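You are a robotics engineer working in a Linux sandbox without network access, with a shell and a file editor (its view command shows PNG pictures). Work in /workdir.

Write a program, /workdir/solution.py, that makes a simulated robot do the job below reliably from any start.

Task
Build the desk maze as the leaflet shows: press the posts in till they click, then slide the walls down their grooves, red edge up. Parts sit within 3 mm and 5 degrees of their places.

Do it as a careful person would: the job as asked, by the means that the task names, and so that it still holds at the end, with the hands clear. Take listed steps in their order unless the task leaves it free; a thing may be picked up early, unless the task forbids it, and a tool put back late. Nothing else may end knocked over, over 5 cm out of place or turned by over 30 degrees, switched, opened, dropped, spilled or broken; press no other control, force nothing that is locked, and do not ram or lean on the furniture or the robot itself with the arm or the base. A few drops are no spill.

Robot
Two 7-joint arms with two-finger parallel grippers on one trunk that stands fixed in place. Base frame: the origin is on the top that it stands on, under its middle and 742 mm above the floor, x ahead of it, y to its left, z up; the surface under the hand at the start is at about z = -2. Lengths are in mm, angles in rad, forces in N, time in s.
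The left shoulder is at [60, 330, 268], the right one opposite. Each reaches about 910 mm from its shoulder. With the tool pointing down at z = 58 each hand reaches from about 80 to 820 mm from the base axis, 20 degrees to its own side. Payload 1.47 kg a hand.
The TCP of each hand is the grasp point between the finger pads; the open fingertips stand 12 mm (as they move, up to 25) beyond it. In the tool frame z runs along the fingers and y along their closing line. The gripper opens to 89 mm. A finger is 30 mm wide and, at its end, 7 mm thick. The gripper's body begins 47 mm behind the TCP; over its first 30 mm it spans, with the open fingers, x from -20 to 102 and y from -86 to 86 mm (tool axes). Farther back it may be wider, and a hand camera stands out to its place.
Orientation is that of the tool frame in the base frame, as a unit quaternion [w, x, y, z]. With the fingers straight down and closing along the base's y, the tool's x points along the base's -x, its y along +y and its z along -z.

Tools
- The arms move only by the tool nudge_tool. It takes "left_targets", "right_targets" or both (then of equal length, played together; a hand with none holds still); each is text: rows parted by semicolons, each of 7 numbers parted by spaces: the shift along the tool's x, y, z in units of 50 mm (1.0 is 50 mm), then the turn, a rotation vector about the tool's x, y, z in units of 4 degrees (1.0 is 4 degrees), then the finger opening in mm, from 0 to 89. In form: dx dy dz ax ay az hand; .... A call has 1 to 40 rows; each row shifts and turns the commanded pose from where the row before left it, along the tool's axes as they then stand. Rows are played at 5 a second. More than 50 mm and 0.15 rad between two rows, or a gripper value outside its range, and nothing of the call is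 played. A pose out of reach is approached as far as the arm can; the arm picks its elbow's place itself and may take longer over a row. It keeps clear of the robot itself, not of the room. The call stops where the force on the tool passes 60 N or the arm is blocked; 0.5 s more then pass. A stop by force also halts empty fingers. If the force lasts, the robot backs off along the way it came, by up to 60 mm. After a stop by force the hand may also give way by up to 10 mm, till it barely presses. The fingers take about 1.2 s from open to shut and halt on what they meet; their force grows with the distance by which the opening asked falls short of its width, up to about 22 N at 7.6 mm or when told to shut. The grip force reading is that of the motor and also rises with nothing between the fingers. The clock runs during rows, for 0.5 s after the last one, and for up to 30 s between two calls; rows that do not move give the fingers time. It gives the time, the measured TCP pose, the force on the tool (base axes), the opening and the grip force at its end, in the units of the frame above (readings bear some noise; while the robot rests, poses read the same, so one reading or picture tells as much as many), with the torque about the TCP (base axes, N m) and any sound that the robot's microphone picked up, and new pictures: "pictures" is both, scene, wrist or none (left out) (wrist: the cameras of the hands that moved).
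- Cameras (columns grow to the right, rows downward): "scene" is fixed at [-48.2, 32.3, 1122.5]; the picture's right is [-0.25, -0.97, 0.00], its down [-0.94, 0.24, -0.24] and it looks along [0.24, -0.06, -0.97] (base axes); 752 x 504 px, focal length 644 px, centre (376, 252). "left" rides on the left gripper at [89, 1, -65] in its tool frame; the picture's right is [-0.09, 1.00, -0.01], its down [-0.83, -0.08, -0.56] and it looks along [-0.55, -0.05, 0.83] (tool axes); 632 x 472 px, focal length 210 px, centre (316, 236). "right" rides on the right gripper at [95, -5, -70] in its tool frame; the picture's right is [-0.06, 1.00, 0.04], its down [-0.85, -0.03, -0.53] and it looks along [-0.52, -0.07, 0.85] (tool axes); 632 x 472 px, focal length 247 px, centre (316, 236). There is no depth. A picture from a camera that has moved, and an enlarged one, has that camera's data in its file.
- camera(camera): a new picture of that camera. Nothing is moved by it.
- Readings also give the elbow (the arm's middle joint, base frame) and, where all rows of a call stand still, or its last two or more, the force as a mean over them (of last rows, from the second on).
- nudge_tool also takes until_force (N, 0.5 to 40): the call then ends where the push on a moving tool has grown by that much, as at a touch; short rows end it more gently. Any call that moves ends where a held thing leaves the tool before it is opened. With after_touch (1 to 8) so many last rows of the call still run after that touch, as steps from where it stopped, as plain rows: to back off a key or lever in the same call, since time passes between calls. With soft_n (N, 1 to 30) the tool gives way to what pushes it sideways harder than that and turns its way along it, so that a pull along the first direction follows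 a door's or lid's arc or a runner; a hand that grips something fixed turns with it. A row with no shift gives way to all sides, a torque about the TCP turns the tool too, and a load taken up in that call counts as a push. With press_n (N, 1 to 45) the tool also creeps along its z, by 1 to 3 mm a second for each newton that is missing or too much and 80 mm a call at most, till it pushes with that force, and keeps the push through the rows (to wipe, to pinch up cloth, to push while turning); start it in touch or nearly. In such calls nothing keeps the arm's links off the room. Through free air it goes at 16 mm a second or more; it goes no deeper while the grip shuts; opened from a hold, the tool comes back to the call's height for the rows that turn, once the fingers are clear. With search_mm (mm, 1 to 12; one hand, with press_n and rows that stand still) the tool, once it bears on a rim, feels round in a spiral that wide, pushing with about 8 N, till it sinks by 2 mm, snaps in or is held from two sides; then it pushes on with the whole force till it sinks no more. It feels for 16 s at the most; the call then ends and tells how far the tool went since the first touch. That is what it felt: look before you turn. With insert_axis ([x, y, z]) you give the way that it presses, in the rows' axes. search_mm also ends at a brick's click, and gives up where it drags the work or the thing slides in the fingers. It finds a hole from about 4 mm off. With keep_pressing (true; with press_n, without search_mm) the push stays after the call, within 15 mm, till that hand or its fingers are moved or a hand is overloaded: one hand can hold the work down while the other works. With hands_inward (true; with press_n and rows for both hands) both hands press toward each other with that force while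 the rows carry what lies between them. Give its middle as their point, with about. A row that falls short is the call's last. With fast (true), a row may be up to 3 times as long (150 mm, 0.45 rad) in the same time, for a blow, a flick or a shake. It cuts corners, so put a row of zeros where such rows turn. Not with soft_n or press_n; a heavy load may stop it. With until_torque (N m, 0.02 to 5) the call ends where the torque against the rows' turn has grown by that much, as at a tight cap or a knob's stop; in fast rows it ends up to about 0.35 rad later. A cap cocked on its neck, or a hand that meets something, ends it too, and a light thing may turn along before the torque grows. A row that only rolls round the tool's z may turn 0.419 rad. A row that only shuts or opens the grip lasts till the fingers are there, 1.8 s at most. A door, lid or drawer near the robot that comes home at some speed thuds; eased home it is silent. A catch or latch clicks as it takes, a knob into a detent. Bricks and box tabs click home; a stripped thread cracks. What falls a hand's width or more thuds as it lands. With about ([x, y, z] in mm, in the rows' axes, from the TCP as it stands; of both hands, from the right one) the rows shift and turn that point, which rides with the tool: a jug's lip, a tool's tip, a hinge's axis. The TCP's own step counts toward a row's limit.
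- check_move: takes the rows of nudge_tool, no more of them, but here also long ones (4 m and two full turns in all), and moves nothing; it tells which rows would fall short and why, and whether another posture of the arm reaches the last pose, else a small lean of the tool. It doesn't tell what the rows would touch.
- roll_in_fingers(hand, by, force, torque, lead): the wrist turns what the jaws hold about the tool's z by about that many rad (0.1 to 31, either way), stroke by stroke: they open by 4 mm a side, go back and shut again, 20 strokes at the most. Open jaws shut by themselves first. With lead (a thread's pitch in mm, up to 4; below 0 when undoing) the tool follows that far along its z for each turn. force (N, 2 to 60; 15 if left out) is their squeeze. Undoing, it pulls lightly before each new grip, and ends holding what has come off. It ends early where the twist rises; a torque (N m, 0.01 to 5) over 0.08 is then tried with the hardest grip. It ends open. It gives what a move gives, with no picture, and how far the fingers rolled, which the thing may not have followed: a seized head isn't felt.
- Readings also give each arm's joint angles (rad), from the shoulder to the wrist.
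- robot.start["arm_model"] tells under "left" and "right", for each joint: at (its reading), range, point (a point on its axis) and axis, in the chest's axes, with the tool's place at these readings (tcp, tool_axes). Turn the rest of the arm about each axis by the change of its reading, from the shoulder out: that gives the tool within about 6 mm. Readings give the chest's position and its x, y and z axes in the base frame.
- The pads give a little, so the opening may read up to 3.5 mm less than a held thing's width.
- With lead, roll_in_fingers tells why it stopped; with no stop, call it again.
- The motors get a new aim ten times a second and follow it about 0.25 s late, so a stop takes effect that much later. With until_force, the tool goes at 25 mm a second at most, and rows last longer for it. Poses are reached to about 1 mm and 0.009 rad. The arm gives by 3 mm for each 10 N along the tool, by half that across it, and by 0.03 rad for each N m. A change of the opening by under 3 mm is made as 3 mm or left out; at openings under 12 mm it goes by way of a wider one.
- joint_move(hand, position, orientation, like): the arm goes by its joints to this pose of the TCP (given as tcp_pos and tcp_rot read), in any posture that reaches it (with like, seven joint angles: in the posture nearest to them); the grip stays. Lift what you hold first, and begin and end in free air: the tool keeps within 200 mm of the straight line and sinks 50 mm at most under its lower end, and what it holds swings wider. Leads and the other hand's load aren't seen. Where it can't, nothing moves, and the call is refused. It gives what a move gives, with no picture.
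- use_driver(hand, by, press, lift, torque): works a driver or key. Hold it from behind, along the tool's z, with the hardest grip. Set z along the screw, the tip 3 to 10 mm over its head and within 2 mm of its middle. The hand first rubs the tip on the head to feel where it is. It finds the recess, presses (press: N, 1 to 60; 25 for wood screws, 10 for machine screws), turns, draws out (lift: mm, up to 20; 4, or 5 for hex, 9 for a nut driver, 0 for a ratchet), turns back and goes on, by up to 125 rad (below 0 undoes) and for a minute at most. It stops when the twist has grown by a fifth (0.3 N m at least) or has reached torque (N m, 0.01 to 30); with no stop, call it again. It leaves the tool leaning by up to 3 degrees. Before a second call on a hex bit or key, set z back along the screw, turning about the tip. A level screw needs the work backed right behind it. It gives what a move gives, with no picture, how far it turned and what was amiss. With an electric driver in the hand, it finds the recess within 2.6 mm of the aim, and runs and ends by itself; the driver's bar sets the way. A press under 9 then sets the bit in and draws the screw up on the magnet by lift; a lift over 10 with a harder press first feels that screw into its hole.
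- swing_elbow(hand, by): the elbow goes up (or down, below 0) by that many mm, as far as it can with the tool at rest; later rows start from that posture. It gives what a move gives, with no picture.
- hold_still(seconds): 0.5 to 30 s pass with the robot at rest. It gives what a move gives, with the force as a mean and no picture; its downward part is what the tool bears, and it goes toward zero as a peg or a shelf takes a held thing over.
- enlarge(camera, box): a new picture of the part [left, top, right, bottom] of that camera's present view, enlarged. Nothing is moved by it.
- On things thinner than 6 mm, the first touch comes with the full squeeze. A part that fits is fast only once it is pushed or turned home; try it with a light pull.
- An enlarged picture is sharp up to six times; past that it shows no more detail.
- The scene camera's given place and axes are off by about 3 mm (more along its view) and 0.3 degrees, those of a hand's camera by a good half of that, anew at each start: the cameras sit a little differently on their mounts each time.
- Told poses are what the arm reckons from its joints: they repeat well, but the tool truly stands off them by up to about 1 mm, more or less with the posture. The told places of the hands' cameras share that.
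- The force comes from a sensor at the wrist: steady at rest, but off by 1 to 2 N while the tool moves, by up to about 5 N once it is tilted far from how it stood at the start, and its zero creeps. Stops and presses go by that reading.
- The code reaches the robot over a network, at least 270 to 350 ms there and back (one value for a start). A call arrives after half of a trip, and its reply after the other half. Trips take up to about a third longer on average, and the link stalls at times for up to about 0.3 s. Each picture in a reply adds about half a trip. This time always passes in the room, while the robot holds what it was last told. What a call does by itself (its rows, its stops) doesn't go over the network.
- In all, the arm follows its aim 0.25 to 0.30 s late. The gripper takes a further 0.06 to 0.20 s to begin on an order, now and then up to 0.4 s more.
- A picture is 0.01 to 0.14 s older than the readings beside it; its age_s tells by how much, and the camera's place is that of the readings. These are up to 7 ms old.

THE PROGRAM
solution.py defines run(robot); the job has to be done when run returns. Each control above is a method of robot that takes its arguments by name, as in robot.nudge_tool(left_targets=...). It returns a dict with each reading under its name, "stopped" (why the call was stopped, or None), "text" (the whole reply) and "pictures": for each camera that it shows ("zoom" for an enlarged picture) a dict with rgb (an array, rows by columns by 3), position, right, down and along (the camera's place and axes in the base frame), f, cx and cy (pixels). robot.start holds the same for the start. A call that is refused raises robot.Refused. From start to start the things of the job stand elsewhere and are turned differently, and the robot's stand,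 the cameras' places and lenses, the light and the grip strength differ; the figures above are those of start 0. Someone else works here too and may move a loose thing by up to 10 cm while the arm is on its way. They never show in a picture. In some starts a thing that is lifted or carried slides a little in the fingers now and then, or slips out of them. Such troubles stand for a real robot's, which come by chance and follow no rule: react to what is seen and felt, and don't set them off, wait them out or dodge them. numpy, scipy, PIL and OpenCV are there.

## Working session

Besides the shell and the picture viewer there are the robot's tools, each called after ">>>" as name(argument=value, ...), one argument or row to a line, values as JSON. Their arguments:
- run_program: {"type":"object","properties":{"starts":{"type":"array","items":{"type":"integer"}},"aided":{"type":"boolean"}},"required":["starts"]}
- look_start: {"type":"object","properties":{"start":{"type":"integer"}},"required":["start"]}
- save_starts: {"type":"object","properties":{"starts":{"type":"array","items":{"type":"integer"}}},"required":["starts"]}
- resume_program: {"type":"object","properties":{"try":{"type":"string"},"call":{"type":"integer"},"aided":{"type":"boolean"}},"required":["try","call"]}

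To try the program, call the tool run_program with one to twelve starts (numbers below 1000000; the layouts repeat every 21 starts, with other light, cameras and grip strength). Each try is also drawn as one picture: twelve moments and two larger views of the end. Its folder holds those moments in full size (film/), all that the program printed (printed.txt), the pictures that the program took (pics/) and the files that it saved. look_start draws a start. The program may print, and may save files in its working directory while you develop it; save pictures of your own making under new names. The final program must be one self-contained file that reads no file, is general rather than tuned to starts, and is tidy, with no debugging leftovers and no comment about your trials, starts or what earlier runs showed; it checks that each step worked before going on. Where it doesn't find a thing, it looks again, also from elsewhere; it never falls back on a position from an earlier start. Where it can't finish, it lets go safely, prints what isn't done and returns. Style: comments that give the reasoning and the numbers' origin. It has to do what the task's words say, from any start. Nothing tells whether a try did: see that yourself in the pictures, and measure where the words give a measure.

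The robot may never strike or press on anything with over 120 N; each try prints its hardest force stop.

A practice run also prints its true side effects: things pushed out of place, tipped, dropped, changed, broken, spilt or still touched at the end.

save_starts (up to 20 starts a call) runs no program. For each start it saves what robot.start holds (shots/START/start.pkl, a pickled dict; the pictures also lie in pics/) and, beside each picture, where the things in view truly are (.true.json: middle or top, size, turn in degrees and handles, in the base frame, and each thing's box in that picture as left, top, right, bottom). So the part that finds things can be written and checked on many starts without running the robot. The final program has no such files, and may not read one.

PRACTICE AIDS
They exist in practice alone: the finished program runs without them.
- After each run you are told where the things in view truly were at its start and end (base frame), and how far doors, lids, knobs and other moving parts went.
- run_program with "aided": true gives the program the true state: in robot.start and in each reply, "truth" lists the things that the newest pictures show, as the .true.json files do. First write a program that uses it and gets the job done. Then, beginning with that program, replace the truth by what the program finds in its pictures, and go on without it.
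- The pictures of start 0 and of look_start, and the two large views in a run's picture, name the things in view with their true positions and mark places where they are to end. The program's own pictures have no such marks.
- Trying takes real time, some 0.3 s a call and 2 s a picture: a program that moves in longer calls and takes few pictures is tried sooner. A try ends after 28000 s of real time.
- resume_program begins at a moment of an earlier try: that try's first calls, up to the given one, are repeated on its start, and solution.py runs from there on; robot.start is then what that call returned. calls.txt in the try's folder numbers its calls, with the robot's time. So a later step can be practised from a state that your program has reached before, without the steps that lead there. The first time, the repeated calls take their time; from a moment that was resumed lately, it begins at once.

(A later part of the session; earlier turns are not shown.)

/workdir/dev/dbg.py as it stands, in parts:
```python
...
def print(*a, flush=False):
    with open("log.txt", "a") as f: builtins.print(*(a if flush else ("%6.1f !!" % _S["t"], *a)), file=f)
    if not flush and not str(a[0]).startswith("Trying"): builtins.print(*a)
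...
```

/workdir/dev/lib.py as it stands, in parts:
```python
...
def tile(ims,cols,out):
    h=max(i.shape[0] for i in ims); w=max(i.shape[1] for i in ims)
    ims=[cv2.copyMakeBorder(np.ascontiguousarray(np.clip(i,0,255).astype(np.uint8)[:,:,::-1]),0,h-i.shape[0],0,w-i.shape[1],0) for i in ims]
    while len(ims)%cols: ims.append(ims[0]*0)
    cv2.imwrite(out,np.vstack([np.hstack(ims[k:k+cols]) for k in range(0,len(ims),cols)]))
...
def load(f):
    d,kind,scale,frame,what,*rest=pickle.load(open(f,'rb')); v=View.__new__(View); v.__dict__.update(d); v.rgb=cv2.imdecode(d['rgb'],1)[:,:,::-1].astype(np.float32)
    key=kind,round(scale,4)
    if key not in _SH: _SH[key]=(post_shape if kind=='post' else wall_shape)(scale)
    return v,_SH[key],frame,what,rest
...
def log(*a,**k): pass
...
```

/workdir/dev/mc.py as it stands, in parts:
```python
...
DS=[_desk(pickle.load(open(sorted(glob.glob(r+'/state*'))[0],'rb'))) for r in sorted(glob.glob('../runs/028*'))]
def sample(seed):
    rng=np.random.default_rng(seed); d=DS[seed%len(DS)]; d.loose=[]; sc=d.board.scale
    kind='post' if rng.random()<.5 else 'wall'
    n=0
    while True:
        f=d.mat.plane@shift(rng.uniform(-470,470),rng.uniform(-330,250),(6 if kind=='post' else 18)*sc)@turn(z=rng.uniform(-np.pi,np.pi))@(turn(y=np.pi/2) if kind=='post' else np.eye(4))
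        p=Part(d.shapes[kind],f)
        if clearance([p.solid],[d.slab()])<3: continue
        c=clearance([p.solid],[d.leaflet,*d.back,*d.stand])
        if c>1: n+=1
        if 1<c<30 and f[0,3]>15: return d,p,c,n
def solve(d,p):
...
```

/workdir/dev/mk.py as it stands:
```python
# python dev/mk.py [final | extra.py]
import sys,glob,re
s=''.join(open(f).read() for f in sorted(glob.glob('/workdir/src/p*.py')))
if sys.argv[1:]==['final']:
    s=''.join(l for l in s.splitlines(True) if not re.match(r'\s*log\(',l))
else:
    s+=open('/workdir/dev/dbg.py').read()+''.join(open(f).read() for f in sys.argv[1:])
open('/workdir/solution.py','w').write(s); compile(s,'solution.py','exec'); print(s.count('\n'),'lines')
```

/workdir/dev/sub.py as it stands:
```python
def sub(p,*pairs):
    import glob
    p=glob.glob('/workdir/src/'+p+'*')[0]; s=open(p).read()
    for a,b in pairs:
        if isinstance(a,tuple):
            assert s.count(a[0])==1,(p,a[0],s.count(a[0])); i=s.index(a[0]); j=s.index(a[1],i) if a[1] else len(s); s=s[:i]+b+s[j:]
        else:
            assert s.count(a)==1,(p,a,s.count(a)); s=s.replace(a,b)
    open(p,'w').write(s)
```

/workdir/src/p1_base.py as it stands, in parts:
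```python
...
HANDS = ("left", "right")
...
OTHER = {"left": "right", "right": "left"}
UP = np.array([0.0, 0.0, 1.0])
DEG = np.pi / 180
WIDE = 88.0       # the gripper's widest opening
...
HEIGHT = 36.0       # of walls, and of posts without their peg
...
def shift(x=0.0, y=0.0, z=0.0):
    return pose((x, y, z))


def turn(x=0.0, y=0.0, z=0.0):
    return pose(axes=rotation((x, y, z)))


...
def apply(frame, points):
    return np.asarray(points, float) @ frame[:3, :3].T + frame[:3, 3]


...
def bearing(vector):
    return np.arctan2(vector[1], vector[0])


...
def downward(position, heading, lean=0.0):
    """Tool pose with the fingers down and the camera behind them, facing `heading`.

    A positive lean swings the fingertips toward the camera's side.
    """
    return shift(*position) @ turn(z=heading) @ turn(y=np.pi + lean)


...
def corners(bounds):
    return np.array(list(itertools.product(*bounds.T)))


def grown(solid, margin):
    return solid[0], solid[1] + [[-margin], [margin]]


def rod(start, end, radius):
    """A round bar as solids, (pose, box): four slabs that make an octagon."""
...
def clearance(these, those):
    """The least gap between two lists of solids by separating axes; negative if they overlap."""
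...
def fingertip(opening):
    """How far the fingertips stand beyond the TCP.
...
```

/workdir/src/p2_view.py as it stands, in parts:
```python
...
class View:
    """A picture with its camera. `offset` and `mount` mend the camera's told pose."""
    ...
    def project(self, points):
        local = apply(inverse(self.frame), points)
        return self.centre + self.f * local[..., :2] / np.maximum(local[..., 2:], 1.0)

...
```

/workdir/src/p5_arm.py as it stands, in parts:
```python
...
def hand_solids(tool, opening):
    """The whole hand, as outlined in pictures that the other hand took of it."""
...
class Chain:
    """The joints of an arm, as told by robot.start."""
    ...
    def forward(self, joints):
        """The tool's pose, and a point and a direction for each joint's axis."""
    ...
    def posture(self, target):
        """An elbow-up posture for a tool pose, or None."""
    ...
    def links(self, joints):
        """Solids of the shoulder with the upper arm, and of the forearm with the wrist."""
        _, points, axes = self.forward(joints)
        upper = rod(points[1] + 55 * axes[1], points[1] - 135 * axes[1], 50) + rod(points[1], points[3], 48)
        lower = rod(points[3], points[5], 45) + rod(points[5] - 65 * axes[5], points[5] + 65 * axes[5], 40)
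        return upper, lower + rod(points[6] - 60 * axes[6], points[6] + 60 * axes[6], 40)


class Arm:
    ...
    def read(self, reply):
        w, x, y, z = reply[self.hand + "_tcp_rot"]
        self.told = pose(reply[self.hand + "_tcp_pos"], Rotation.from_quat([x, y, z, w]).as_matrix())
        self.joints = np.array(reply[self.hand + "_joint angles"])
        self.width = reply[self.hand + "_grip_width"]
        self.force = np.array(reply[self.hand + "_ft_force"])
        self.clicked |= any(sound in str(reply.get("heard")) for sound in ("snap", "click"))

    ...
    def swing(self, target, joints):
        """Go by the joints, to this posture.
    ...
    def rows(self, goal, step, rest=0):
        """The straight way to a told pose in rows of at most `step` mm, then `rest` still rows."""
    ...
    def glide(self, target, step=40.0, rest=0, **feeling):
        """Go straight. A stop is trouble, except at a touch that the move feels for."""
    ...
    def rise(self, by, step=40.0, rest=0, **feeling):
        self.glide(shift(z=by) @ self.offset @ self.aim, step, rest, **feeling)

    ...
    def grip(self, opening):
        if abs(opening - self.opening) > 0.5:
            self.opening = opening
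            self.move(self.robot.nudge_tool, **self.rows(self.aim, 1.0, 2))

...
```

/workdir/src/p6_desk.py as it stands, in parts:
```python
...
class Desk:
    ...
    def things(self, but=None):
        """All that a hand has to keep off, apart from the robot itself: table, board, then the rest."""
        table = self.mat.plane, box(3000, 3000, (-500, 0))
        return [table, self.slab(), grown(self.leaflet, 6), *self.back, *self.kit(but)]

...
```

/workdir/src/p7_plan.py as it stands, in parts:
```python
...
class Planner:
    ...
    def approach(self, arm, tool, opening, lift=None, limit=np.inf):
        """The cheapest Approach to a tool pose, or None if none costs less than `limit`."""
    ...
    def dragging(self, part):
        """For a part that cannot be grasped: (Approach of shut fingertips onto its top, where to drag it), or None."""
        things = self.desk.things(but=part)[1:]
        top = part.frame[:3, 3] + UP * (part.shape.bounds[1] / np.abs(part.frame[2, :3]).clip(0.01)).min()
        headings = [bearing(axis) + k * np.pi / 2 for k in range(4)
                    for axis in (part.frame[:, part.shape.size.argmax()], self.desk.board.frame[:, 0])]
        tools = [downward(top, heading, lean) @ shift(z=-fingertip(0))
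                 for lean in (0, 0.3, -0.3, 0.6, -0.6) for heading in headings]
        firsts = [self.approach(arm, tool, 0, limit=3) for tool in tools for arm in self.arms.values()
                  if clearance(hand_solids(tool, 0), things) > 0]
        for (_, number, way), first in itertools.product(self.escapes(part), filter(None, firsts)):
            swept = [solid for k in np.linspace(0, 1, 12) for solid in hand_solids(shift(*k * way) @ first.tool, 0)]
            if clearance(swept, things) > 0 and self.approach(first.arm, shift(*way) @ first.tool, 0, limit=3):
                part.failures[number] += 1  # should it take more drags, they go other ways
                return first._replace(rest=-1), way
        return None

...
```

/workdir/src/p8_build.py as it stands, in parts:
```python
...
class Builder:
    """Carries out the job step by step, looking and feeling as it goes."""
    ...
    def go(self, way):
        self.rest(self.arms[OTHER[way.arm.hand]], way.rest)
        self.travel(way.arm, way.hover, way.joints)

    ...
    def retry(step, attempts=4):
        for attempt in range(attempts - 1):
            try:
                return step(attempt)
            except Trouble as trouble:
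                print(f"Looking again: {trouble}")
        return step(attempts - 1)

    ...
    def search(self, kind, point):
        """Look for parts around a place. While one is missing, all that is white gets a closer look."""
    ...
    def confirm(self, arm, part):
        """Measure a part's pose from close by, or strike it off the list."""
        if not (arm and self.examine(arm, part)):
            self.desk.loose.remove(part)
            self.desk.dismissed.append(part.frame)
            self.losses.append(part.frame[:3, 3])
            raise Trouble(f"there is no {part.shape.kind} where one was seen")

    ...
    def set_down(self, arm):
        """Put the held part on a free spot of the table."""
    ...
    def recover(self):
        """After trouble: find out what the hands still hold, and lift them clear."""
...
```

```bash
cd /workdir/dev; cat > ed.py <<'E'
from sub import sub
sub('p7',(("""        things = self.desk.things(but=part)[1:]
        top =""","""        for (_, number, way), first in"""),'''        things, long = self.desk.things(but=part), part.frame[:3, part.shape.size.argmax()]
        top = part.frame[:3, 3] + UP * (part.shape.bounds[1] / np.abs(part.frame[2, :3]).clip(0.01)).min()
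        firsts = []
        for along, lean, k, arm in itertools.product(np.array([0, 0.35, -0.35]) * part.shape.size.max(),
                                                     (0, 0.3, -0.3, 0.6, -0.6), range(24), self.arms.values()):
            # Leaning fingertips touch with their lower corner.
            tool = (downward(top + along * long * (1, 1, 0), bearing(long) + k * 15 * DEG, lean)
                    @ shift(13 * np.sign(lean), 0, -fingertip(0)))
            if clearance(hand_solids(tool, 0), things) > 0 and (first := self.approach(arm, tool, 0, limit=5)):
                firsts.append(first._replace(cost=first.cost + abs(lean) + abs(along) / 10))
        firsts.sort(key=lambda first: first.cost)
#X'''),("#X","" ),
("filter(None, firsts)):","firsts):"),("first.tool, 0, limit=3):","first.tool, 0, limit=5):"))
E
python ed.py; python - <<'E'
exec(open('lib.py').read())
for lean in (.6,-.6):
    t=downward((0,0,0),0,lean)@shift(13*np.sign(lean),0,-fingertip(0)); print(apply(t,[(-15,0,fingertip(0)),(15,0,fingertip(0))]))
E
export OMP_NUM_THREADS=1 OPENBLAS_NUM_THREADS=1; for k in 0 1; do S=$(grep "NONE" m$k.txt | cut -d' ' -f1 | tr '\n' ,); timeout 560 python mc.py "[$S]" > n$k.txt & done; wait; cat n0.txt n1.txt
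```

```text
[[  1.65   0.    -1.13]
 [-23.11   0.    15.81]]
[[23.11  0.   15.81]
 [-1.65  0.   -1.13]]
68 8 post 131 380 -41 c15  NONE 7s
112 5 post 603 -246 -88 c28  drag right 0.7 [ 11. -44.] pick 8.5 down 0.0 5s
130 5 post 75 -404 172 c2  NONE 6s
136 1 post 21 406 -128 c11  NONE 6s
184 10 post 142 326 99 c11  NONE 6s
208 3 wall 583 164 -15 c5  drag left 3.6 [-3. 30.] pick 2.1 place 3s
222 6 post 591 -208 172 c16  NONE 2s
230 1 post 125 -377 44 c10  NONE 5s
246 9 post 95 251 17 c12  NONE 4s
266 2 post 85 10 59 c17  drag left 5.9 [33. 31.] pick 7.1 down 0.0 6s
346 8 post 594 -53 -104 c4  NONE 2s
374 5 post 138 -314 -101 c6  NONE 5s
386 4 post 67 -14 -79 c8  NONE 4s
388 3 post 135 362 123 c7  NONE 5s
19 1 post 146 -338 104 c13  NONE 6s
29 1 post 41 413 -129 c2  NONE 7s
51 15 wall 50 43 -65 c4  NONE 5s
53 12 post 534 -299 -177 c1  drag right 2.3 [-38. -47.] pick 0.9 meet 3s
67 3 post 69 250 14 c7  NONE 5s
81 2 post 117 394 114 c8  NONE 5s
103 11 post 149 -320 93 c19  NONE 5s
139 4 post 114 -397 -171 c7  NONE 5s
161 15 post 53 52 -87 c8  NONE 4s
165 1 post 113 -256 133 c21  NONE 5s
227 7 post 50 -40 50 c7  NONE 4s
243 9 post 23 -408 51 c1  drag right 5.2 [ -5. -30.] pick 8.2 meet 8s
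279 1 post 152 312 -108 c19  drag left 6.0 [ 18. -24.] pick 9.9 down 0.3 7s
285 3 post 130 373 -46 c11  NONE 5s
297 2 post 28 414 55 c8  drag left 5.1 [14. 27.] pick 8.8 down 0.0 7s
307 6 wall 17 -390 -41 c3  NONE 5s
387 17 post 144 -349 97 c12  NONE 5s
```

```bash
cd /workdir/dev; cat > ed.py <<'E'
from sub import sub
sub('p7',(("""        firsts = []
""","""        firsts.sort("""),'''        leans = [(0, 0), *((0, y) for y in (0.3, -0.3, 0.6, -0.6)), *((x, 0) for x in (0.4, -0.4, 0.7, -0.7))]
        firsts = []
        for along, (x, y), k, arm in itertools.product((0, 0.3, -0.3), leans, range(24), self.arms.values()):
            point = top + along * part.shape.size.max() * long * (1, 1, 0)
            tool = (downward(point, bearing(long) + k * 15 * DEG) @ turn(x, y)
                    @ shift(13 * np.sign(y), -6 * np.sign(x), -fingertip(0)))  # leaning, their lower edge touches
            if clearance(hand_solids(tool, 0), things) > 0 and (first := self.approach(arm, tool, 0, limit=5)):
                firsts.append(first._replace(cost=first.cost + abs(x) + abs(y) + 3 * abs(along)))
'''))
E
python ed.py; python - <<'E'
exec(open('lib.py').read())
for x in (.7,-.7):
    t=downward((0,0,0),0)@turn(x,0)@shift(0,-6*np.sign(x),-fingertip(0)); print(apply(t,[(0,-7,fingertip(0)),(0,7,fingertip(0))]).tolist())
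E
export OMP_NUM_THREADS=1 OPENBLAS_NUM_THREADS=1; for k in 0 1; do S=$(grep "NONE" n$k.txt | cut -d' ' -f1 | tr '\n' ,); timeout 560 python mc.py "[$S]" > o$k.txt & done; wait; cat o0.txt o1.txt
```

```text
[[-1.025620867218674e-15, -9.942948434698351, 8.374829934089982], [7.88939128629747e-17, 0.7648421872844882, -0.6442176872376919]]
[[7.88939128629747e-17, -0.7648421872844882, -0.6442176872376919], [-1.025620867218674e-15, 9.942948434698351, 8.374829934089982]]
68 8 post 131 380 -41 c15  drag left 5.2 [29.  7.] pick 9.7 down 0.0 9s
130 5 post 75 -404 172 c2  NONE 5s
136 1 post 21 406 -128 c11  drag left 5.3 [ 2. 15.] pick 16.2 meet 9s
184 10 post 142 326 99 c11  NONE 5s
222 6 post 591 -208 172 c16  drag right 0.7 [-75.   2.] pick 5.5 down 0.0 3s
230 1 post 125 -377 44 c10  NONE 5s
246 9 post 95 251 17 c12  drag left 5.6 [  4. -30.] pick 10.0 down 0.0 7s
346 8 post 594 -53 -104 c4  NONE 2s
374 5 post 138 -314 -101 c6  NONE 5s
386 4 post 67 -14 -79 c8  NONE 4s
388 3 post 135 362 123 c7  NONE 5s
19 1 post 146 -338 104 c13  drag right 4.7 [ 28. -11.] pick 8.9 down 0.0 9s
29 1 post 41 413 -129 c2  drag left 3.6 [ 8. 29.] pick 5.8 meet 8s
51 15 wall 50 43 -65 c4  drag left 6.2 [15. 26.] pick 9.3 place 8s
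67 3 post 69 250 14 c7  NONE 4s
81 2 post 117 394 114 c8  drag left 4.8 [28. 12.] pick 11.1 down 0.0 8s
103 11 post 149 -320 93 c19  drag right 4.1 [ 24. -18.] pick 9.9 down 0.0 7s
139 4 post 114 -397 -171 c7  drag right 3.5 [  7. -29.] pick 8.8 meet 8s
161 15 post 53 52 -87 c8  drag left 4.3 [ 8. 29.] pick 7.0 meet 7s
165 1 post 113 -256 133 c21  drag right 3.5 [30.  1.] pick 9.9 down 0.0 7s
227 7 post 50 -40 50 c7  NONE 4s
285 3 post 130 373 -46 c11  NONE 5s
307 6 wall 17 -390 -41 c3  drag right 5.2 [ -8. -44.] pick 5.7 place 7s
387 17 post 144 -349 97 c12  drag right 5.3 [29. -8.] pick 8.0 meet 8s
```

```bash
cd /workdir/dev; cat > e13.py <<'E'

def _run(robot):
    b=Builder(robot); L,R=b.arms['left'],b.arms['right']
    for a in (L,R):
        if a.tool[2,3]<290: a.rise(300-a.tool[2,3])
        b.rest(a)
    T=[[1.32,0.49,0,1.66,0,1,1.15],[1.54,0.2,0,2.08,0,.86,2.06],[1.32,.69,0,1.38,.07,.95,-.46],[1.37,.25,0,2.05,-.05,.71,.26],[1.37,.3,0,1.94,0,.9,1.72]]
    out=[]
    for rest in (0,1,2):
        b.rest(R,rest); s=''
        for j in T:
            j=np.array(j); t=L.chain.forward(j)[0]; s+=' |'
            for frm in ('rest0','rest2','mid'):
                if frm=='mid':
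                    m=downward((330,0,140),0); L.swing(m,L.chain.posture(m))
                else: b.rest(L,int(frm[-1]))
                try: L.swing(t,j); s+=' ok'
                except Trouble:
                    s+=' NO'
                    if frm=='mid': print(rest,j,robot.check_move(**L.rows(t,40))['text'][:200],flush=True)
                    continue
                m=downward((330,0,140),0); L.swing(m,L.chain.posture(m))
        builtins.print(rest,s)
E
python mk.py e13.py
```

```text
2159 lines
```

>>> run_program(
  starts=[110],
  aided=true,
)

```text
start 110: the program ran to its end; ended at 306 s after 119 calls; force stops 0; side effects: none; picture: runs/030_start110/film.png
truly, at the start (base frame, mm): short wall middle [372.0, 261.0, 11.0], turned -60.0 degrees; short wall middle [293.0, -239.0, 11.0], turned -53.0 degrees; short wall middle [450.0, 261.0, 11.0], turned -6.0 degrees; short wall middle [138.0, 39.0, 11.0], turned 35.0 degrees; short wall middle [59.0, 162.0, 11.0], turned -173.0 degrees; short wall middle [95.0, -96.0, 11.0], turned 164.0 degrees; short wall middle [583.0, 217.0, 11.0], turned 145.0 degrees; short wall middle [461.0, -340.0, 11.0], turned -136.0 degrees; short wall middle [429.0, 412.0, 11.0], turned 177.0 degrees; short wall middle [289.0, -508.0, 11.0], turned -25.0 degrees; short wall middle [234.0, 240.0, 11.0], turned -26.0 degrees; short wall middle [405.0, -245.0, 11.0], turned -47.0 degrees; grooved post middle [497.0, 181.0, 0.0], turned 41.0 degrees; grooved post middle [449.0, 211.0, 0.0], turned 101.0 degrees; grooved post middle [504.0, 121.0, 0.0], turned -63.0 degrees; grooved post middle [568.0, 348.0, 0.0], turned -64.0 degrees
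truly, at the end (base frame, mm): short wall middle [372.0, 261.0, 11.0], turned -60.0 degrees; short wall middle [293.0, -239.0, 11.0], turned -53.0 degrees; short wall middle [450.0, 261.0, 11.0], turned -6.0 degrees; short wall middle [138.0, 39.0, 11.0], turned 35.0 degrees; short wall middle [59.0, 162.0, 11.0], turned -173.0 degrees; short wall middle [95.0, -96.0, 11.0], turned 164.0 degrees; short wall middle [583.0, 217.0, 11.0], turned 145.0 degrees; short wall middle [461.0, -340.0, 11.0], turned -136.0 degrees; short wall middle [429.0, 412.0, 11.0], turned 177.0 degrees; short wall middle [289.0, -508.0, 11.0], turned -25.0 degrees; short wall middle [234.0, 240.0, 11.0], turned -26.0 degrees; short wall middle [405.0, -245.0, 11.0], turned -47.0 degrees; grooved post middle [497.0, 181.0, 0.0], turned 41.0 degrees; grooved post middle [449.0, 211.0, 0.0], turned 101.0 degrees; grooved post middle [504.0, 121.0, 0.0], turned -63.0 degrees; grooved post middle [568.0, 348.0, 0.0], turned -64.0 degrees
0  | ok ok ok | NO NO NO | ok ok ok | ok ok ok | NO NO NO
1  | NO NO NO | NO NO NO | ok ok ok | NO NO NO | NO NO NO
2  | NO NO NO | NO NO NO | NO NO NO | NO NO NO | NO NO NO
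```

```bash
cd /workdir/dev; grep -v "refused" ../runs/030_start110/log.txt | cut -c1-260 | head -30; grep "refused" ../runs/030_start110/log.txt | cut -c1-200 | head -4
```

```text
0 [1.54 0.2  0.   2.08 0.   0.86 2.06] left hand would fall short: row 20, 21, 22 (row 20: joint 7 at its end (1 is at the shoulder); short by 13.0 mm and 0.105 rad; no clear posture reaches the last pose from here; it does with the tool t
0 [1.37 0.3  0.   1.94 0.   0.9  1.72] left hand would fall short: row 18, 19, 20, 21, 22, 23, 24 (row 18: joint 7 at its end (1 is at the shoulder); short by 7.0 mm and 0.07 rad; no clear posture reaches the last pose from here; it does w
1 [1.32 0.49 0.   1.66 0.   1.   1.15] left hand would fall short: row 25 (row 25: the arm would meet the other arm; short by 11.0 mm and 0.122 rad; no clear posture reaches the last pose from here; it does with the tool turned by [-0.262,
1 [1.54 0.2  0.   2.08 0.   0.86 2.06] left hand would fall short: row 20, 21, 22 (row 20: joint 7 at its end (1 is at the shoulder); short by 13.0 mm and 0.105 rad; no clear posture reaches the last pose from here; it does with the tool t
1 [ 1.37  0.25  0.    2.05 -0.05  0.71  0.26] left hand would fall short: row 17 (row 17: the arm would meet the other arm; short by 10.0 mm and 0.087 rad; no clear posture reaches the last pose from here; it does with the tool turned by [-0.244,
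1 [1.37 0.3  0.   1.94 0.   0.9  1.72] left hand would fall short: row 18, 19, 20, 21, 22, 23, 24 (row 18: joint 7 at its end (1 is at the shoulder); short by 6.0 mm and 0.07 rad; no clear posture reaches the last pose from here; it does w
2 [1.32 0.49 0.   1.66 0.   1.   1.15] left hand would fall short: row 23, 24, 25 (row 23: the arm would meet the other arm; short by 9.0 mm and 0.105 rad; no clear posture reaches the last pose from here; it does with the tool turned by [
2 [1.54 0.2  0.   2.08 0.   0.86 2.06] left hand would fall short: row 19, 20, 21, 22 (row 19: the arm would meet the other arm; short by 14.0 mm and 0.122 rad; no clear posture reaches the last pose from here; it does with the tool turned
2 [ 1.32  0.69  0.    1.38  0.07  0.95 -0.46] left hand would fall short: row 11, 12 (row 11: the arm would meet the other arm; short by 18.0 mm and 0.07 rad; no clear posture reaches the last pose from here; it does with the tool turned by [-0.1
2 [ 1.37  0.25  0.    2.05 -0.05  0.71  0.26] left hand would fall short: row 16, 17 (row 16: the arm would meet the other arm; short by 4.0 mm and 0.035 rad; no clear posture reaches the last pose from here; it does with the tool turned by [-0.2
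2 [1.37 0.3  0.   1.94 0.   0.9  1.72] left hand would fall short: row 18, 19, 20, 21, 22, 23, 24 (row 18: joint 7 at its end (1 is at the shoulder); short by 5.0 mm and 0.07 rad; no clear posture reaches the last pose from here; it does w
  51.0 refused it found no way there; nothing moved [-0.26 -0.81 -0.00 2.49 -0.00 1.46 1.32] [1.54 0.20 0.00 2.08 0.00 0.86 2.06] [75.4 -166.3 133.8] 
  53.7 refused it found no way there; nothing moved [-1.31 -0.81 -0.00 2.49 0.00 1.45 1.31] [1.54 0.20 0.00 2.08 0.00 0.86 2.06] [75.4 -166.3 133.8] 
  59.2 refused it found no way there; nothing moved [0.78 -0.02 0.10 2.33 0.01 0.83 -2.27] [1.54 0.20 0.00 2.08 0.00 0.86 2.06] [75.4 -166.3 133.8] 
 133.9 refused it found no way there; nothing moved [-0.25 -0.81 -0.01 2.49 -0.01 1.46 1.32] [1.37 0.30 0.00 1.94 0.00 0.90 1.72] [165.9 -189.3 134.0] 
```

```bash
cd /workdir/dev; cat > t25.py <<'E'
__name__='x'
exec(open('mc.py').read())
L,R=pl.arms['left'],pl.arms['right']
T=[[1.32,0.49,0,1.66,0,1,1.15],[1.54,0.2,0,2.08,0,.86,2.06],[1.32,.69,0,1.38,.07,.95,-.46],[1.37,.25,0,2.05,-.05,.71,.26],[1.37,.3,0,1.94,0,.9,1.72]]
ok=[[1,0,1,1,0],[0,0,1,0,0],[0]*5]
for r in range(3):
    tool,jr=pl.rests['right'][r]; up,lo=R.chain.links(jr); _,P,A=R.chain.forward(jr); print(r,jr,P[[1,3,5]].round().tolist(),A[1])
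    for j,o in zip(T,ok[r]):
        j=np.array(j); t=L.chain.forward(j)[0]; H=hand_solids(t,88); l=L.chain.links(j)[1]
        print('  ',o,t[:3,3].round(),t[:2,0],'hand',[round(clearance(H,x)) for x in (up[:4],up[4:],lo,hand_solids(tool,88),DS[0].stand)],'fore',[round(clearance(l,x)) for x in (up[:4],up[4:],lo,hand_solids(tool,88),DS[0].stand)])
E
python t25.py; cp ../runs/030_start110/film.png ../view/a.png; ls ../runs/030_start110/film | head -20
```

```text
0 [-0.26 -0.81  0.    2.49  0.    1.46  1.31] [[60.0, -330.0, 268.0], [-109.0, -285.0, 509.0], [228.0, -375.0, 547.0]] [0.26 0.97 0.  ]
   1 [ 206. -239.  132.] [ 0.99 -0.17] hand [30, 30, 30, 30, 30] fore [30, 30, 30, 30, 30]
   0 [  75. -166.  134.] [0.87 0.5 ] hand [30, 30, 30, 30, 30] fore [30, 30, 30, 30, 30]
   1 [ 216. -322.  129.] [-0.17 -0.98] hand [30, 30, 30, 28, 18] fore [30, 30, 30, 30, 30]
   1 [ 172. -196.  134.] [ 0.41 -0.9 ] hand [30, 30, 30, 30, 30] fore [30, 30, 30, 30, 30]
   0 [ 165. -189.  134.] [0.94 0.34] hand [30, 30, 30, 30, 30] fore [30, 30, 30, 30, 30]
1 [-0.79 -0.81  0.    2.49  0.    1.46  1.31] [[60.0, -330.0, 268.0], [-64.0, -206.0, 509.0], [183.0, -453.0, 547.0]] [0.71 0.71 0.  ]
   0 [ 206. -239.  132.] [ 0.99 -0.17] hand [30, 30, 30, 30, 30] fore [30, 30, 30, 30, 30]
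   0 [  75. -166.  134.] [0.87 0.5 ] hand [21, 27, 30, 30, 30] fore [30, 30, 30, 30, 30]
   1 [ 216. -322.  129.] [-0.17 -0.98] hand [16, 30, 30, 30, 18] fore [30, 30, 30, 30, 30]
   0 [ 172. -196.  134.] [ 0.41 -0.9 ] hand [30, 30, 30, 30, 30] fore [30, 30, 30, 30, 30]
   0 [ 165. -189.  134.] [0.94 0.34] hand [30, 30, 30, 30, 30] fore [30, 30, 30, 30, 30]
2 [-1.31 -0.81  0.    2.49  0.    1.46  1.31] [[60.0, -330.0, 268.0], [14.0, -161.0, 509.0], [105.0, -498.0, 547.0]] [0.97 0.26 0.  ]
   0 [ 206. -239.  132.] [ 0.99 -0.17] hand [30, 30, 30, 30, 30] fore [30, 30, 30, 30, 30]
   0 [  75. -166.  134.] [0.87 0.5 ] hand [30, -4, 30, 30, 30] fore [30, 10, 30, 30, 30]
   0 [ 216. -322.  129.] [-0.17 -0.98] hand [19, 30, 30, 30, 18] fore [30, 30, 30, 30, 30]
   0 [ 172. -196.  134.] [ 0.41 -0.9 ] hand [30, 30, 30, 30, 30] fore [30, 30, 30, 30, 30]
   0 [ 165. -189.  134.] [0.94 0.34] hand [30, 30, 30, 30, 30] fore [30, 30, 30, 30, 30]
00_0s.png
01_24s.png
02_51s.png
03_73s.png
04_93s.png
05_115s.png
06_134s.png
07_158s.png
08_191s.png
09_225s.png
10_269s.png
11_306s.png
```

```bash
cd /workdir/dev; cat > t25.py <<'E'
__name__='x'
exec(open('mc.py').read())
ims=[]
for s in (0,3):
    st=pickle.load(open(f'/workdir/shots/{s}/start.pkl','rb')); v=View(st['pictures']['scene']); im=np.ascontiguousarray(v.rgb.copy())
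    for h in HANDS:
        c=Chain(st,h); j=np.array(st[h+'_joint angles']); up,lo=c.links(j); _,P,A=c.forward(j); print(h,j,A[:2].tolist())
        for fr,b in up[:4]:
            cv2.polylines(im,[cv2.convexHull(v.project(apply(fr,corners(b))).astype(np.int32))],True,(255,255,0),1)
    ims.append(im)
tile(ims,2,'../view/a.png')
E
python t25.py
```

```text
left [-0.85 -0.54  0.79  2.29  0.39  1.27  2.88] [[0.0, 0.0, -1.0], [-0.7545051643625154, 0.6562941085750302, 0.0]]
right [ 0.77 -0.24 -0.1   1.96 -0.02  1.43 -2.46] [[0.0, 0.0, 1.0], [-0.6959278200947182, 0.7181117386717845, 0.0]]
left [-0.77 -0.47  0.53  2.15  0.24  1.42  2.81] [[0.0, 0.0, -1.0], [-0.6962086631993462, 0.717839464843066, 0.0]]
right [ 0.78  0.03  0.06  1.79 -0.    1.32 -2.31] [[0.0, 0.0, 1.0], [-0.6998143495170429, 0.7143247694221713, 0.0]]
```

View /workdir/view/a.png

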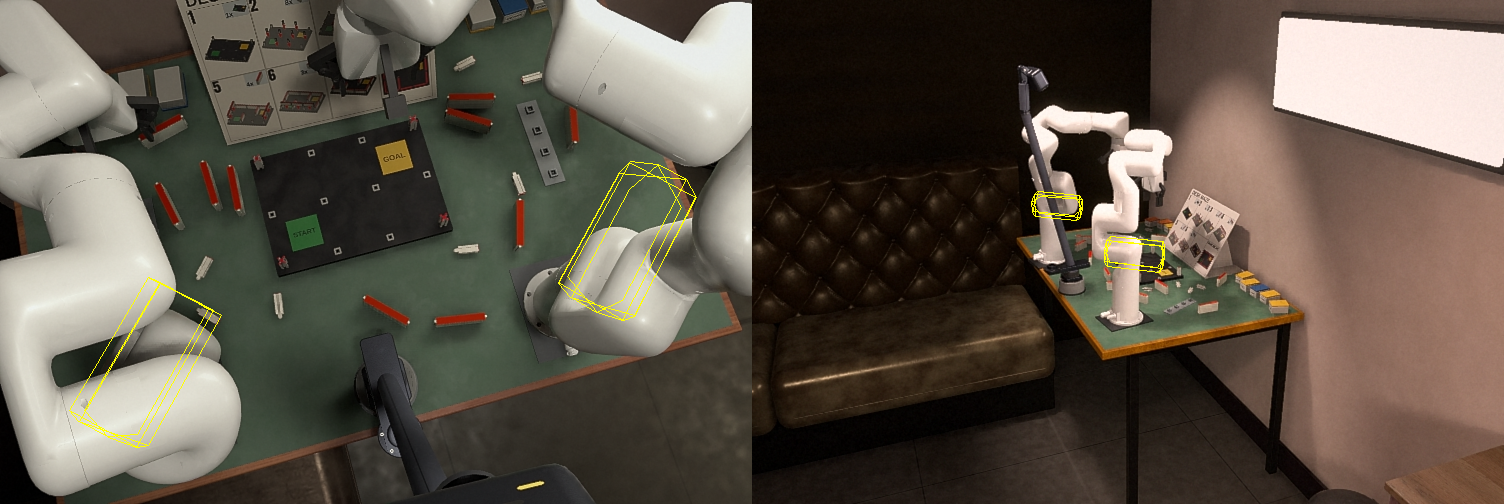

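```bash
cd /workdir/dev; cat > ed.py <<'E'
from sub import sub
sub('p5',("""        upper = rod(points[1] + 55 * axes[1], points[1] - 135 * axes[1], 50) + rod(points[1], points[3], 48)
""","""        inward = self.axes[0, 2] * axes[1]  # the two arms are mirror images
        upper = rod(points[1] - 55 * inward, points[1] + 135 * inward, 50) + rod(points[1], points[3], 48)
        upper += rod(points[1] + 85 * inward, (points[1] + points[3]) / 2 + 85 * inward, 48)
"""))
E
python ed.py; cat > t25.py <<'E'
__name__='x'
exec(open('mc.py').read())
L,R=pl.arms['left'],pl.arms['right']
T=[[1.32,0.49,0,1.66,0,1,1.15],[1.54,0.2,0,2.08,0,.86,2.06],[1.32,.69,0,1.38,.07,.95,-.46],[1.37,.25,0,2.05,-.05,.71,.26],[1.37,.3,0,1.94,0,.9,1.72]]
ok=[[1,0,1,1,0],[0,0,1,0,0],[0]*5]
for r in range(3):
    tool,jr=pl.rests['right'][r]; up,lo=R.chain.links(jr)
    print([(o,round(clearance(hand_solids(L.chain.forward(np.array(j))[0],88),up))) for j,o in zip(T,ok[r])])
# own-arm: logged fetches
import re
for f in glob.glob('../runs/02[358]*/log.txt'):
    Ls=open(f).read().split('\n')
    for k,l in enumerate(Ls[:-2]):
        m=re.search(r' fetch .* (left|right) .* (\d) \[(.*)\] $',l)
        if m:
            h=m.group(1); j=np.array(m.group(3).split(),float); c=pl.arms[h].chain; H=hand_solids(c.forward(j)[0],40); bad='no way' in Ls[k+1]
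            a=clearance(H,c.links(j)[0]); b=clearance(H,pl.arms[OTHER[h]].chain.links(pl.rests[OTHER[h]][int(m.group(2))][1])[0])
            if bad or min(a,b)<30: print('BAD' if bad else 'ok',h[0],round(a),round(b),end='; ')
E
python t25.py
```

```text
[(1, 9), (0, -37), (1, 30), (1, -19), (0, -19)]
[(0, -28), (0, -46), (1, -18), (0, -19), (0, -20)]
[(0, -28), (0, -13), (0, -40), (0, -25), (0, -32)]
BAD l 30 -28; BAD l 30 -9; BAD l 30 -37; BAD l 30 -33; BAD l 30 -28; ok l 30 -9; BAD l 30 -9; ok r 30 30; BAD l 30 -28; ok r 27 30; BAD l 30 -29; BAD l 30 -16; BAD l 30 -28; BAD l 30 -10; BAD l 30 -37; BAD l 30 -33; ok r -2 30; ok l 30 -9; ok l 30 21; ok l 30 3; BAD l 30 -40; BAD l 30 -46; BAD l 30 -40; BAD l 30 -25; ok l 30 14; ok l 30 16; BAD l 30 -26; ok l 23 30; BAD l 30 -25; ok l 30 -7; ok r 26 30; ok l 30 20; ok r -24 30; BAD l 30 -36; ok r 11 30; ok r -5 30; BAD r -14 30; BAD r -37 30; BAD r -14 30; BAD l 30 -19; ok l 30 25; BAD l 30 -50; BAD l 30 -47; ok l 23 30; ok l 30 8; ok l 21 30; BAD l 30 -20; BAD l 30 -30; BAD l 30 -20; BAD l 30 30; ok l 30 11; ok l 23 30; ok l 23 30; ok r 12 30; ok l 30 -10; ok l 30 2; ok l 27 30; BAD l 30 -47; BAD r -46 30; BAD l 30 -47; ok r 21 30; BAD l 30 -45; ok l 30 19; ok r 25 30; 
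```

```bash
cd /workdir/dev; cat > t25.py <<'E'
__name__='x'
exec(open('mc.py').read())
L,R=pl.arms['left'],pl.arms['right']
T=[[1.32,0.49,0,1.66,0,1,1.15],[1.54,0.2,0,2.08,0,.86,2.06],[1.32,.69,0,1.38,.07,.95,-.46],[1.37,.25,0,2.05,-.05,.71,.26],[1.37,.3,0,1.94,0,.9,1.72]]
ok=[[1,0,1,1,0],[0,0,1,0,0],[0]*5]; X=[]
for r in range(3):
    for j,o in zip(T,ok[r]): X.append((o,hand_solids(L.chain.forward(np.array(j))[0],88),R.chain,pl.rests['right'][r][1],'x'))
import re
for f in glob.glob('../runs/02[358]*/log.txt'):
    Ls=open(f).read().split('\n')
    for k,l in enumerate(Ls[:-2]):
        m=re.search(r' fetch .* (left|right) .* (\d) \[(.*)\] $',l)
        if m:
            h=m.group(1); j=np.array(m.group(3).split(),float); c=pl.arms[h].chain; H=hand_solids(c.forward(j)[0],40); bad='no way' in Ls[k+1]
            if not bad and 'examine' not in Ls[k+1]: continue
            for cc,jj,w in ((c,j,'o'),(pl.arms[OTHER[h]].chain,pl.rests[OTHER[h]][int(m.group(2))][1],'x')):
                if clearance(H,cc.links(jj)[0])<25: X.append((not bad,H,cc,jj,w))
res=[]
for ln,rad,off,fr in itertools.product((85,95,105,115),(42,50),(0,45,60),(.35,)):
    V=[]
    for o,H,c,j,w in X:
        _,P,A=c.forward(j); i=c.axes[0,2]*A[1]
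        V.append(clearance(H,rod(P[1]-55*i,P[1]+ln*i,rad)+rod(P[1],P[3],48)+rod(P[1]+off*i,P[1]+fr*(P[3]-P[1])+off*i,rad)))
    V=np.array(V); O=np.array([x[0] for x in X],bool)
    e,th=min((((V>t)!=O).sum(),t) for t in range(-20,25)); res.append((e,ln,rad,off,fr,th,np.sort(V[O])[:6].round(),np.sort(V[~O])[-6:].round()))
for r in sorted(res,key=lambda r:r[0])[:8]: print(*r)
print(len(X))
E
python t25.py
```

```text
5 105 42 45 0.35 16 [ 4.  6.  6.  6.  7. 19.] [11. 12. 14. 14. 15. 15.]
5 105 42 60 0.35 16 [ 4.  6.  6.  6.  7. 19.] [11. 11. 14. 14. 15. 15.]
5 115 42 60 0.35 10 [-3. -0. -0.  4.  6. 10.] [ 1.  1.  5.  9. 10. 10.]
5 115 50 45 0.35 4 [-7. -6. -6. -5. -2. 10.] [2. 3. 3. 4. 4. 4.]
5 115 50 60 0.35 4 [-7. -6. -6. -5. -2. 10.] [1. 1. 2. 3. 3. 4.]
6 105 42 0 0.35 16 [ 4.  6.  6.  6.  7. 19.] [14. 14. 15. 15. 15. 23.]
6 105 50 45 0.35 14 [-4. -2. -1.  2.  3. 11.] [10. 10. 10. 11. 11. 13.]
6 105 50 60 0.35 10 [-4. -2. -1.  2.  3. 11.] [ 9.  9.  9.  9. 10. 13.]
74
```

```bash
cd /workdir/dev; cat > ed.py <<'E'
from sub import sub
sub('p5',("""        upper = rod(points[1] - 55 * inward, points[1] + 135 * inward, 50) + rod(points[1], points[3], 48)
        upper += rod(points[1] + 85 * inward, (points[1] + points[3]) / 2 + 85 * inward, 48)
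""","""        upper = rod(points[1] - 55 * inward, points[1] + 105 * inward, 42) + rod(points[1], points[3], 48)
        upper += rod(points[1] + 55 * inward, (2 * points[1] + points[3]) / 3 + 55 * inward, 42)
"""))
sub('p7',("grown(solid, 25)","grown(solid, 18)"))
E
python ed.py; sed -i 's/if 1<c<30 and f\[0,3\]>15:/if 1<c<30 and f[0,3]>15 and np.hypot(f[0,3]-60,abs(f[1,3])-330)>88:/' mc.py
export OMP_NUM_THREADS=1 OPENBLAS_NUM_THREADS=1; (timeout 570 python mc.py 'range(400,800,2)' > m0.txt & timeout 570 python mc.py 'range(401,800,2)' > m1.txt; wait); cat m0.txt m1.txt | awk '{n+=$2} /NONE|NOSPOT/{f++} /drag/{d++} /down/{s++} END{print NR,n,f,d,s}'; cat m0.txt m1.txt | grep "NONE\|NOSPOT" | head -40
```

```text
400 2566 3 23 142
413 1 post 50 44 112 c3  NONE 5s
467 2 wall 53 30 121 c2  NONE 5s
715 3 post 70 6 -158 c2  NONE 4s
```

```bash
cd /workdir/dev; cat > ed.py <<'E'
from sub import sub
sub('p8',("""        self.go(way)
        arm.grip(0)
        arm.glide(shift(z=HEIGHT)""","""        arm.grip(0)
        self.go(way)
        arm.glide(shift(z=HEIGHT)"""),
("""        arm.grip(WIDE)
        self.confirm(arm, part)

    def fetch""","""
    def fetch"""),
(("""        for arm in sorted(self.arms.values(), key=lambda arm: arm.part is None):""","""

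def run("""),'''        def clear(arm):
            if self.desk:
                self.recover()
            if arm.part:
                self.set_down(arm)
            self.rest(arm)

        for arm in sorted(self.arms.values(), key=lambda arm: arm.part is None):
            try:
                self.retry(lambda _: clear(arm))
            except Trouble as trouble:
                print(f"The {arm.hand} hand stays where it is: {trouble}")
'''),('print(f"Looking again: {trouble}")','print(f"Trying again: {trouble}")'))
sub('p7',("""            if clearance(swept, things) > 0 and self.approach(first.arm, shift(*way) @ first.tool, 0, limit=5):
                part.failures[number] += 1  # should it take more drags, they go other ways
                return first._replace(rest=-1), way
""","""            last = clearance(swept, things) > 0 and self.approach(first.arm, shift(*way) @ first.tool, 0, limit=5)
            if last:
                part.failures[number] += 1  # should it take more drags, they go other ways
                return first._replace(rest=max(first.rest, last.rest)), way
"""))
E
python ed.py; python mk.py; python chk.py; tail -32 ../src/p8*.py | head -20
```

```text
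2140 lines
unused globals ['_restore']
unknown attrs ['HALF', 'Refused', 'STEP', '_replace', 'arm', 'askew', 'camera', 'check_move', 'endwise', 'enlarge', 'format_exc', 'gap', 'hover', 'joint_move', 'lean', 'loads', 'nudge_tool', 'start', 'x']
unused defs ['__getattr__', '__init__', '_restore', 'truth']
long lines [1445, 2086, 2088, 2097, 2100, 2104, 2123, 2124, 2126, 2128, 2139]
            self.put("post", node)
        self.desk.loose, self.let_downs = self.desk.parts("wall"), []  # what else was taken for a post is none
        for edge in self.plan:
            self.put("wall", edge)

    def finish(self):
        """Put down whatever is still held and take the hands away."""
        def clear(arm):
            if self.desk:
                self.recover()
            if arm.part:
                self.set_down(arm)
            self.rest(arm)

        for arm in sorted(self.arms.values(), key=lambda arm: arm.part is None):
            try:
                self.retry(lambda _: clear(arm))
            except Trouble as trouble:
                print(f"The {arm.hand} hand stays where it is: {trouble}")
```

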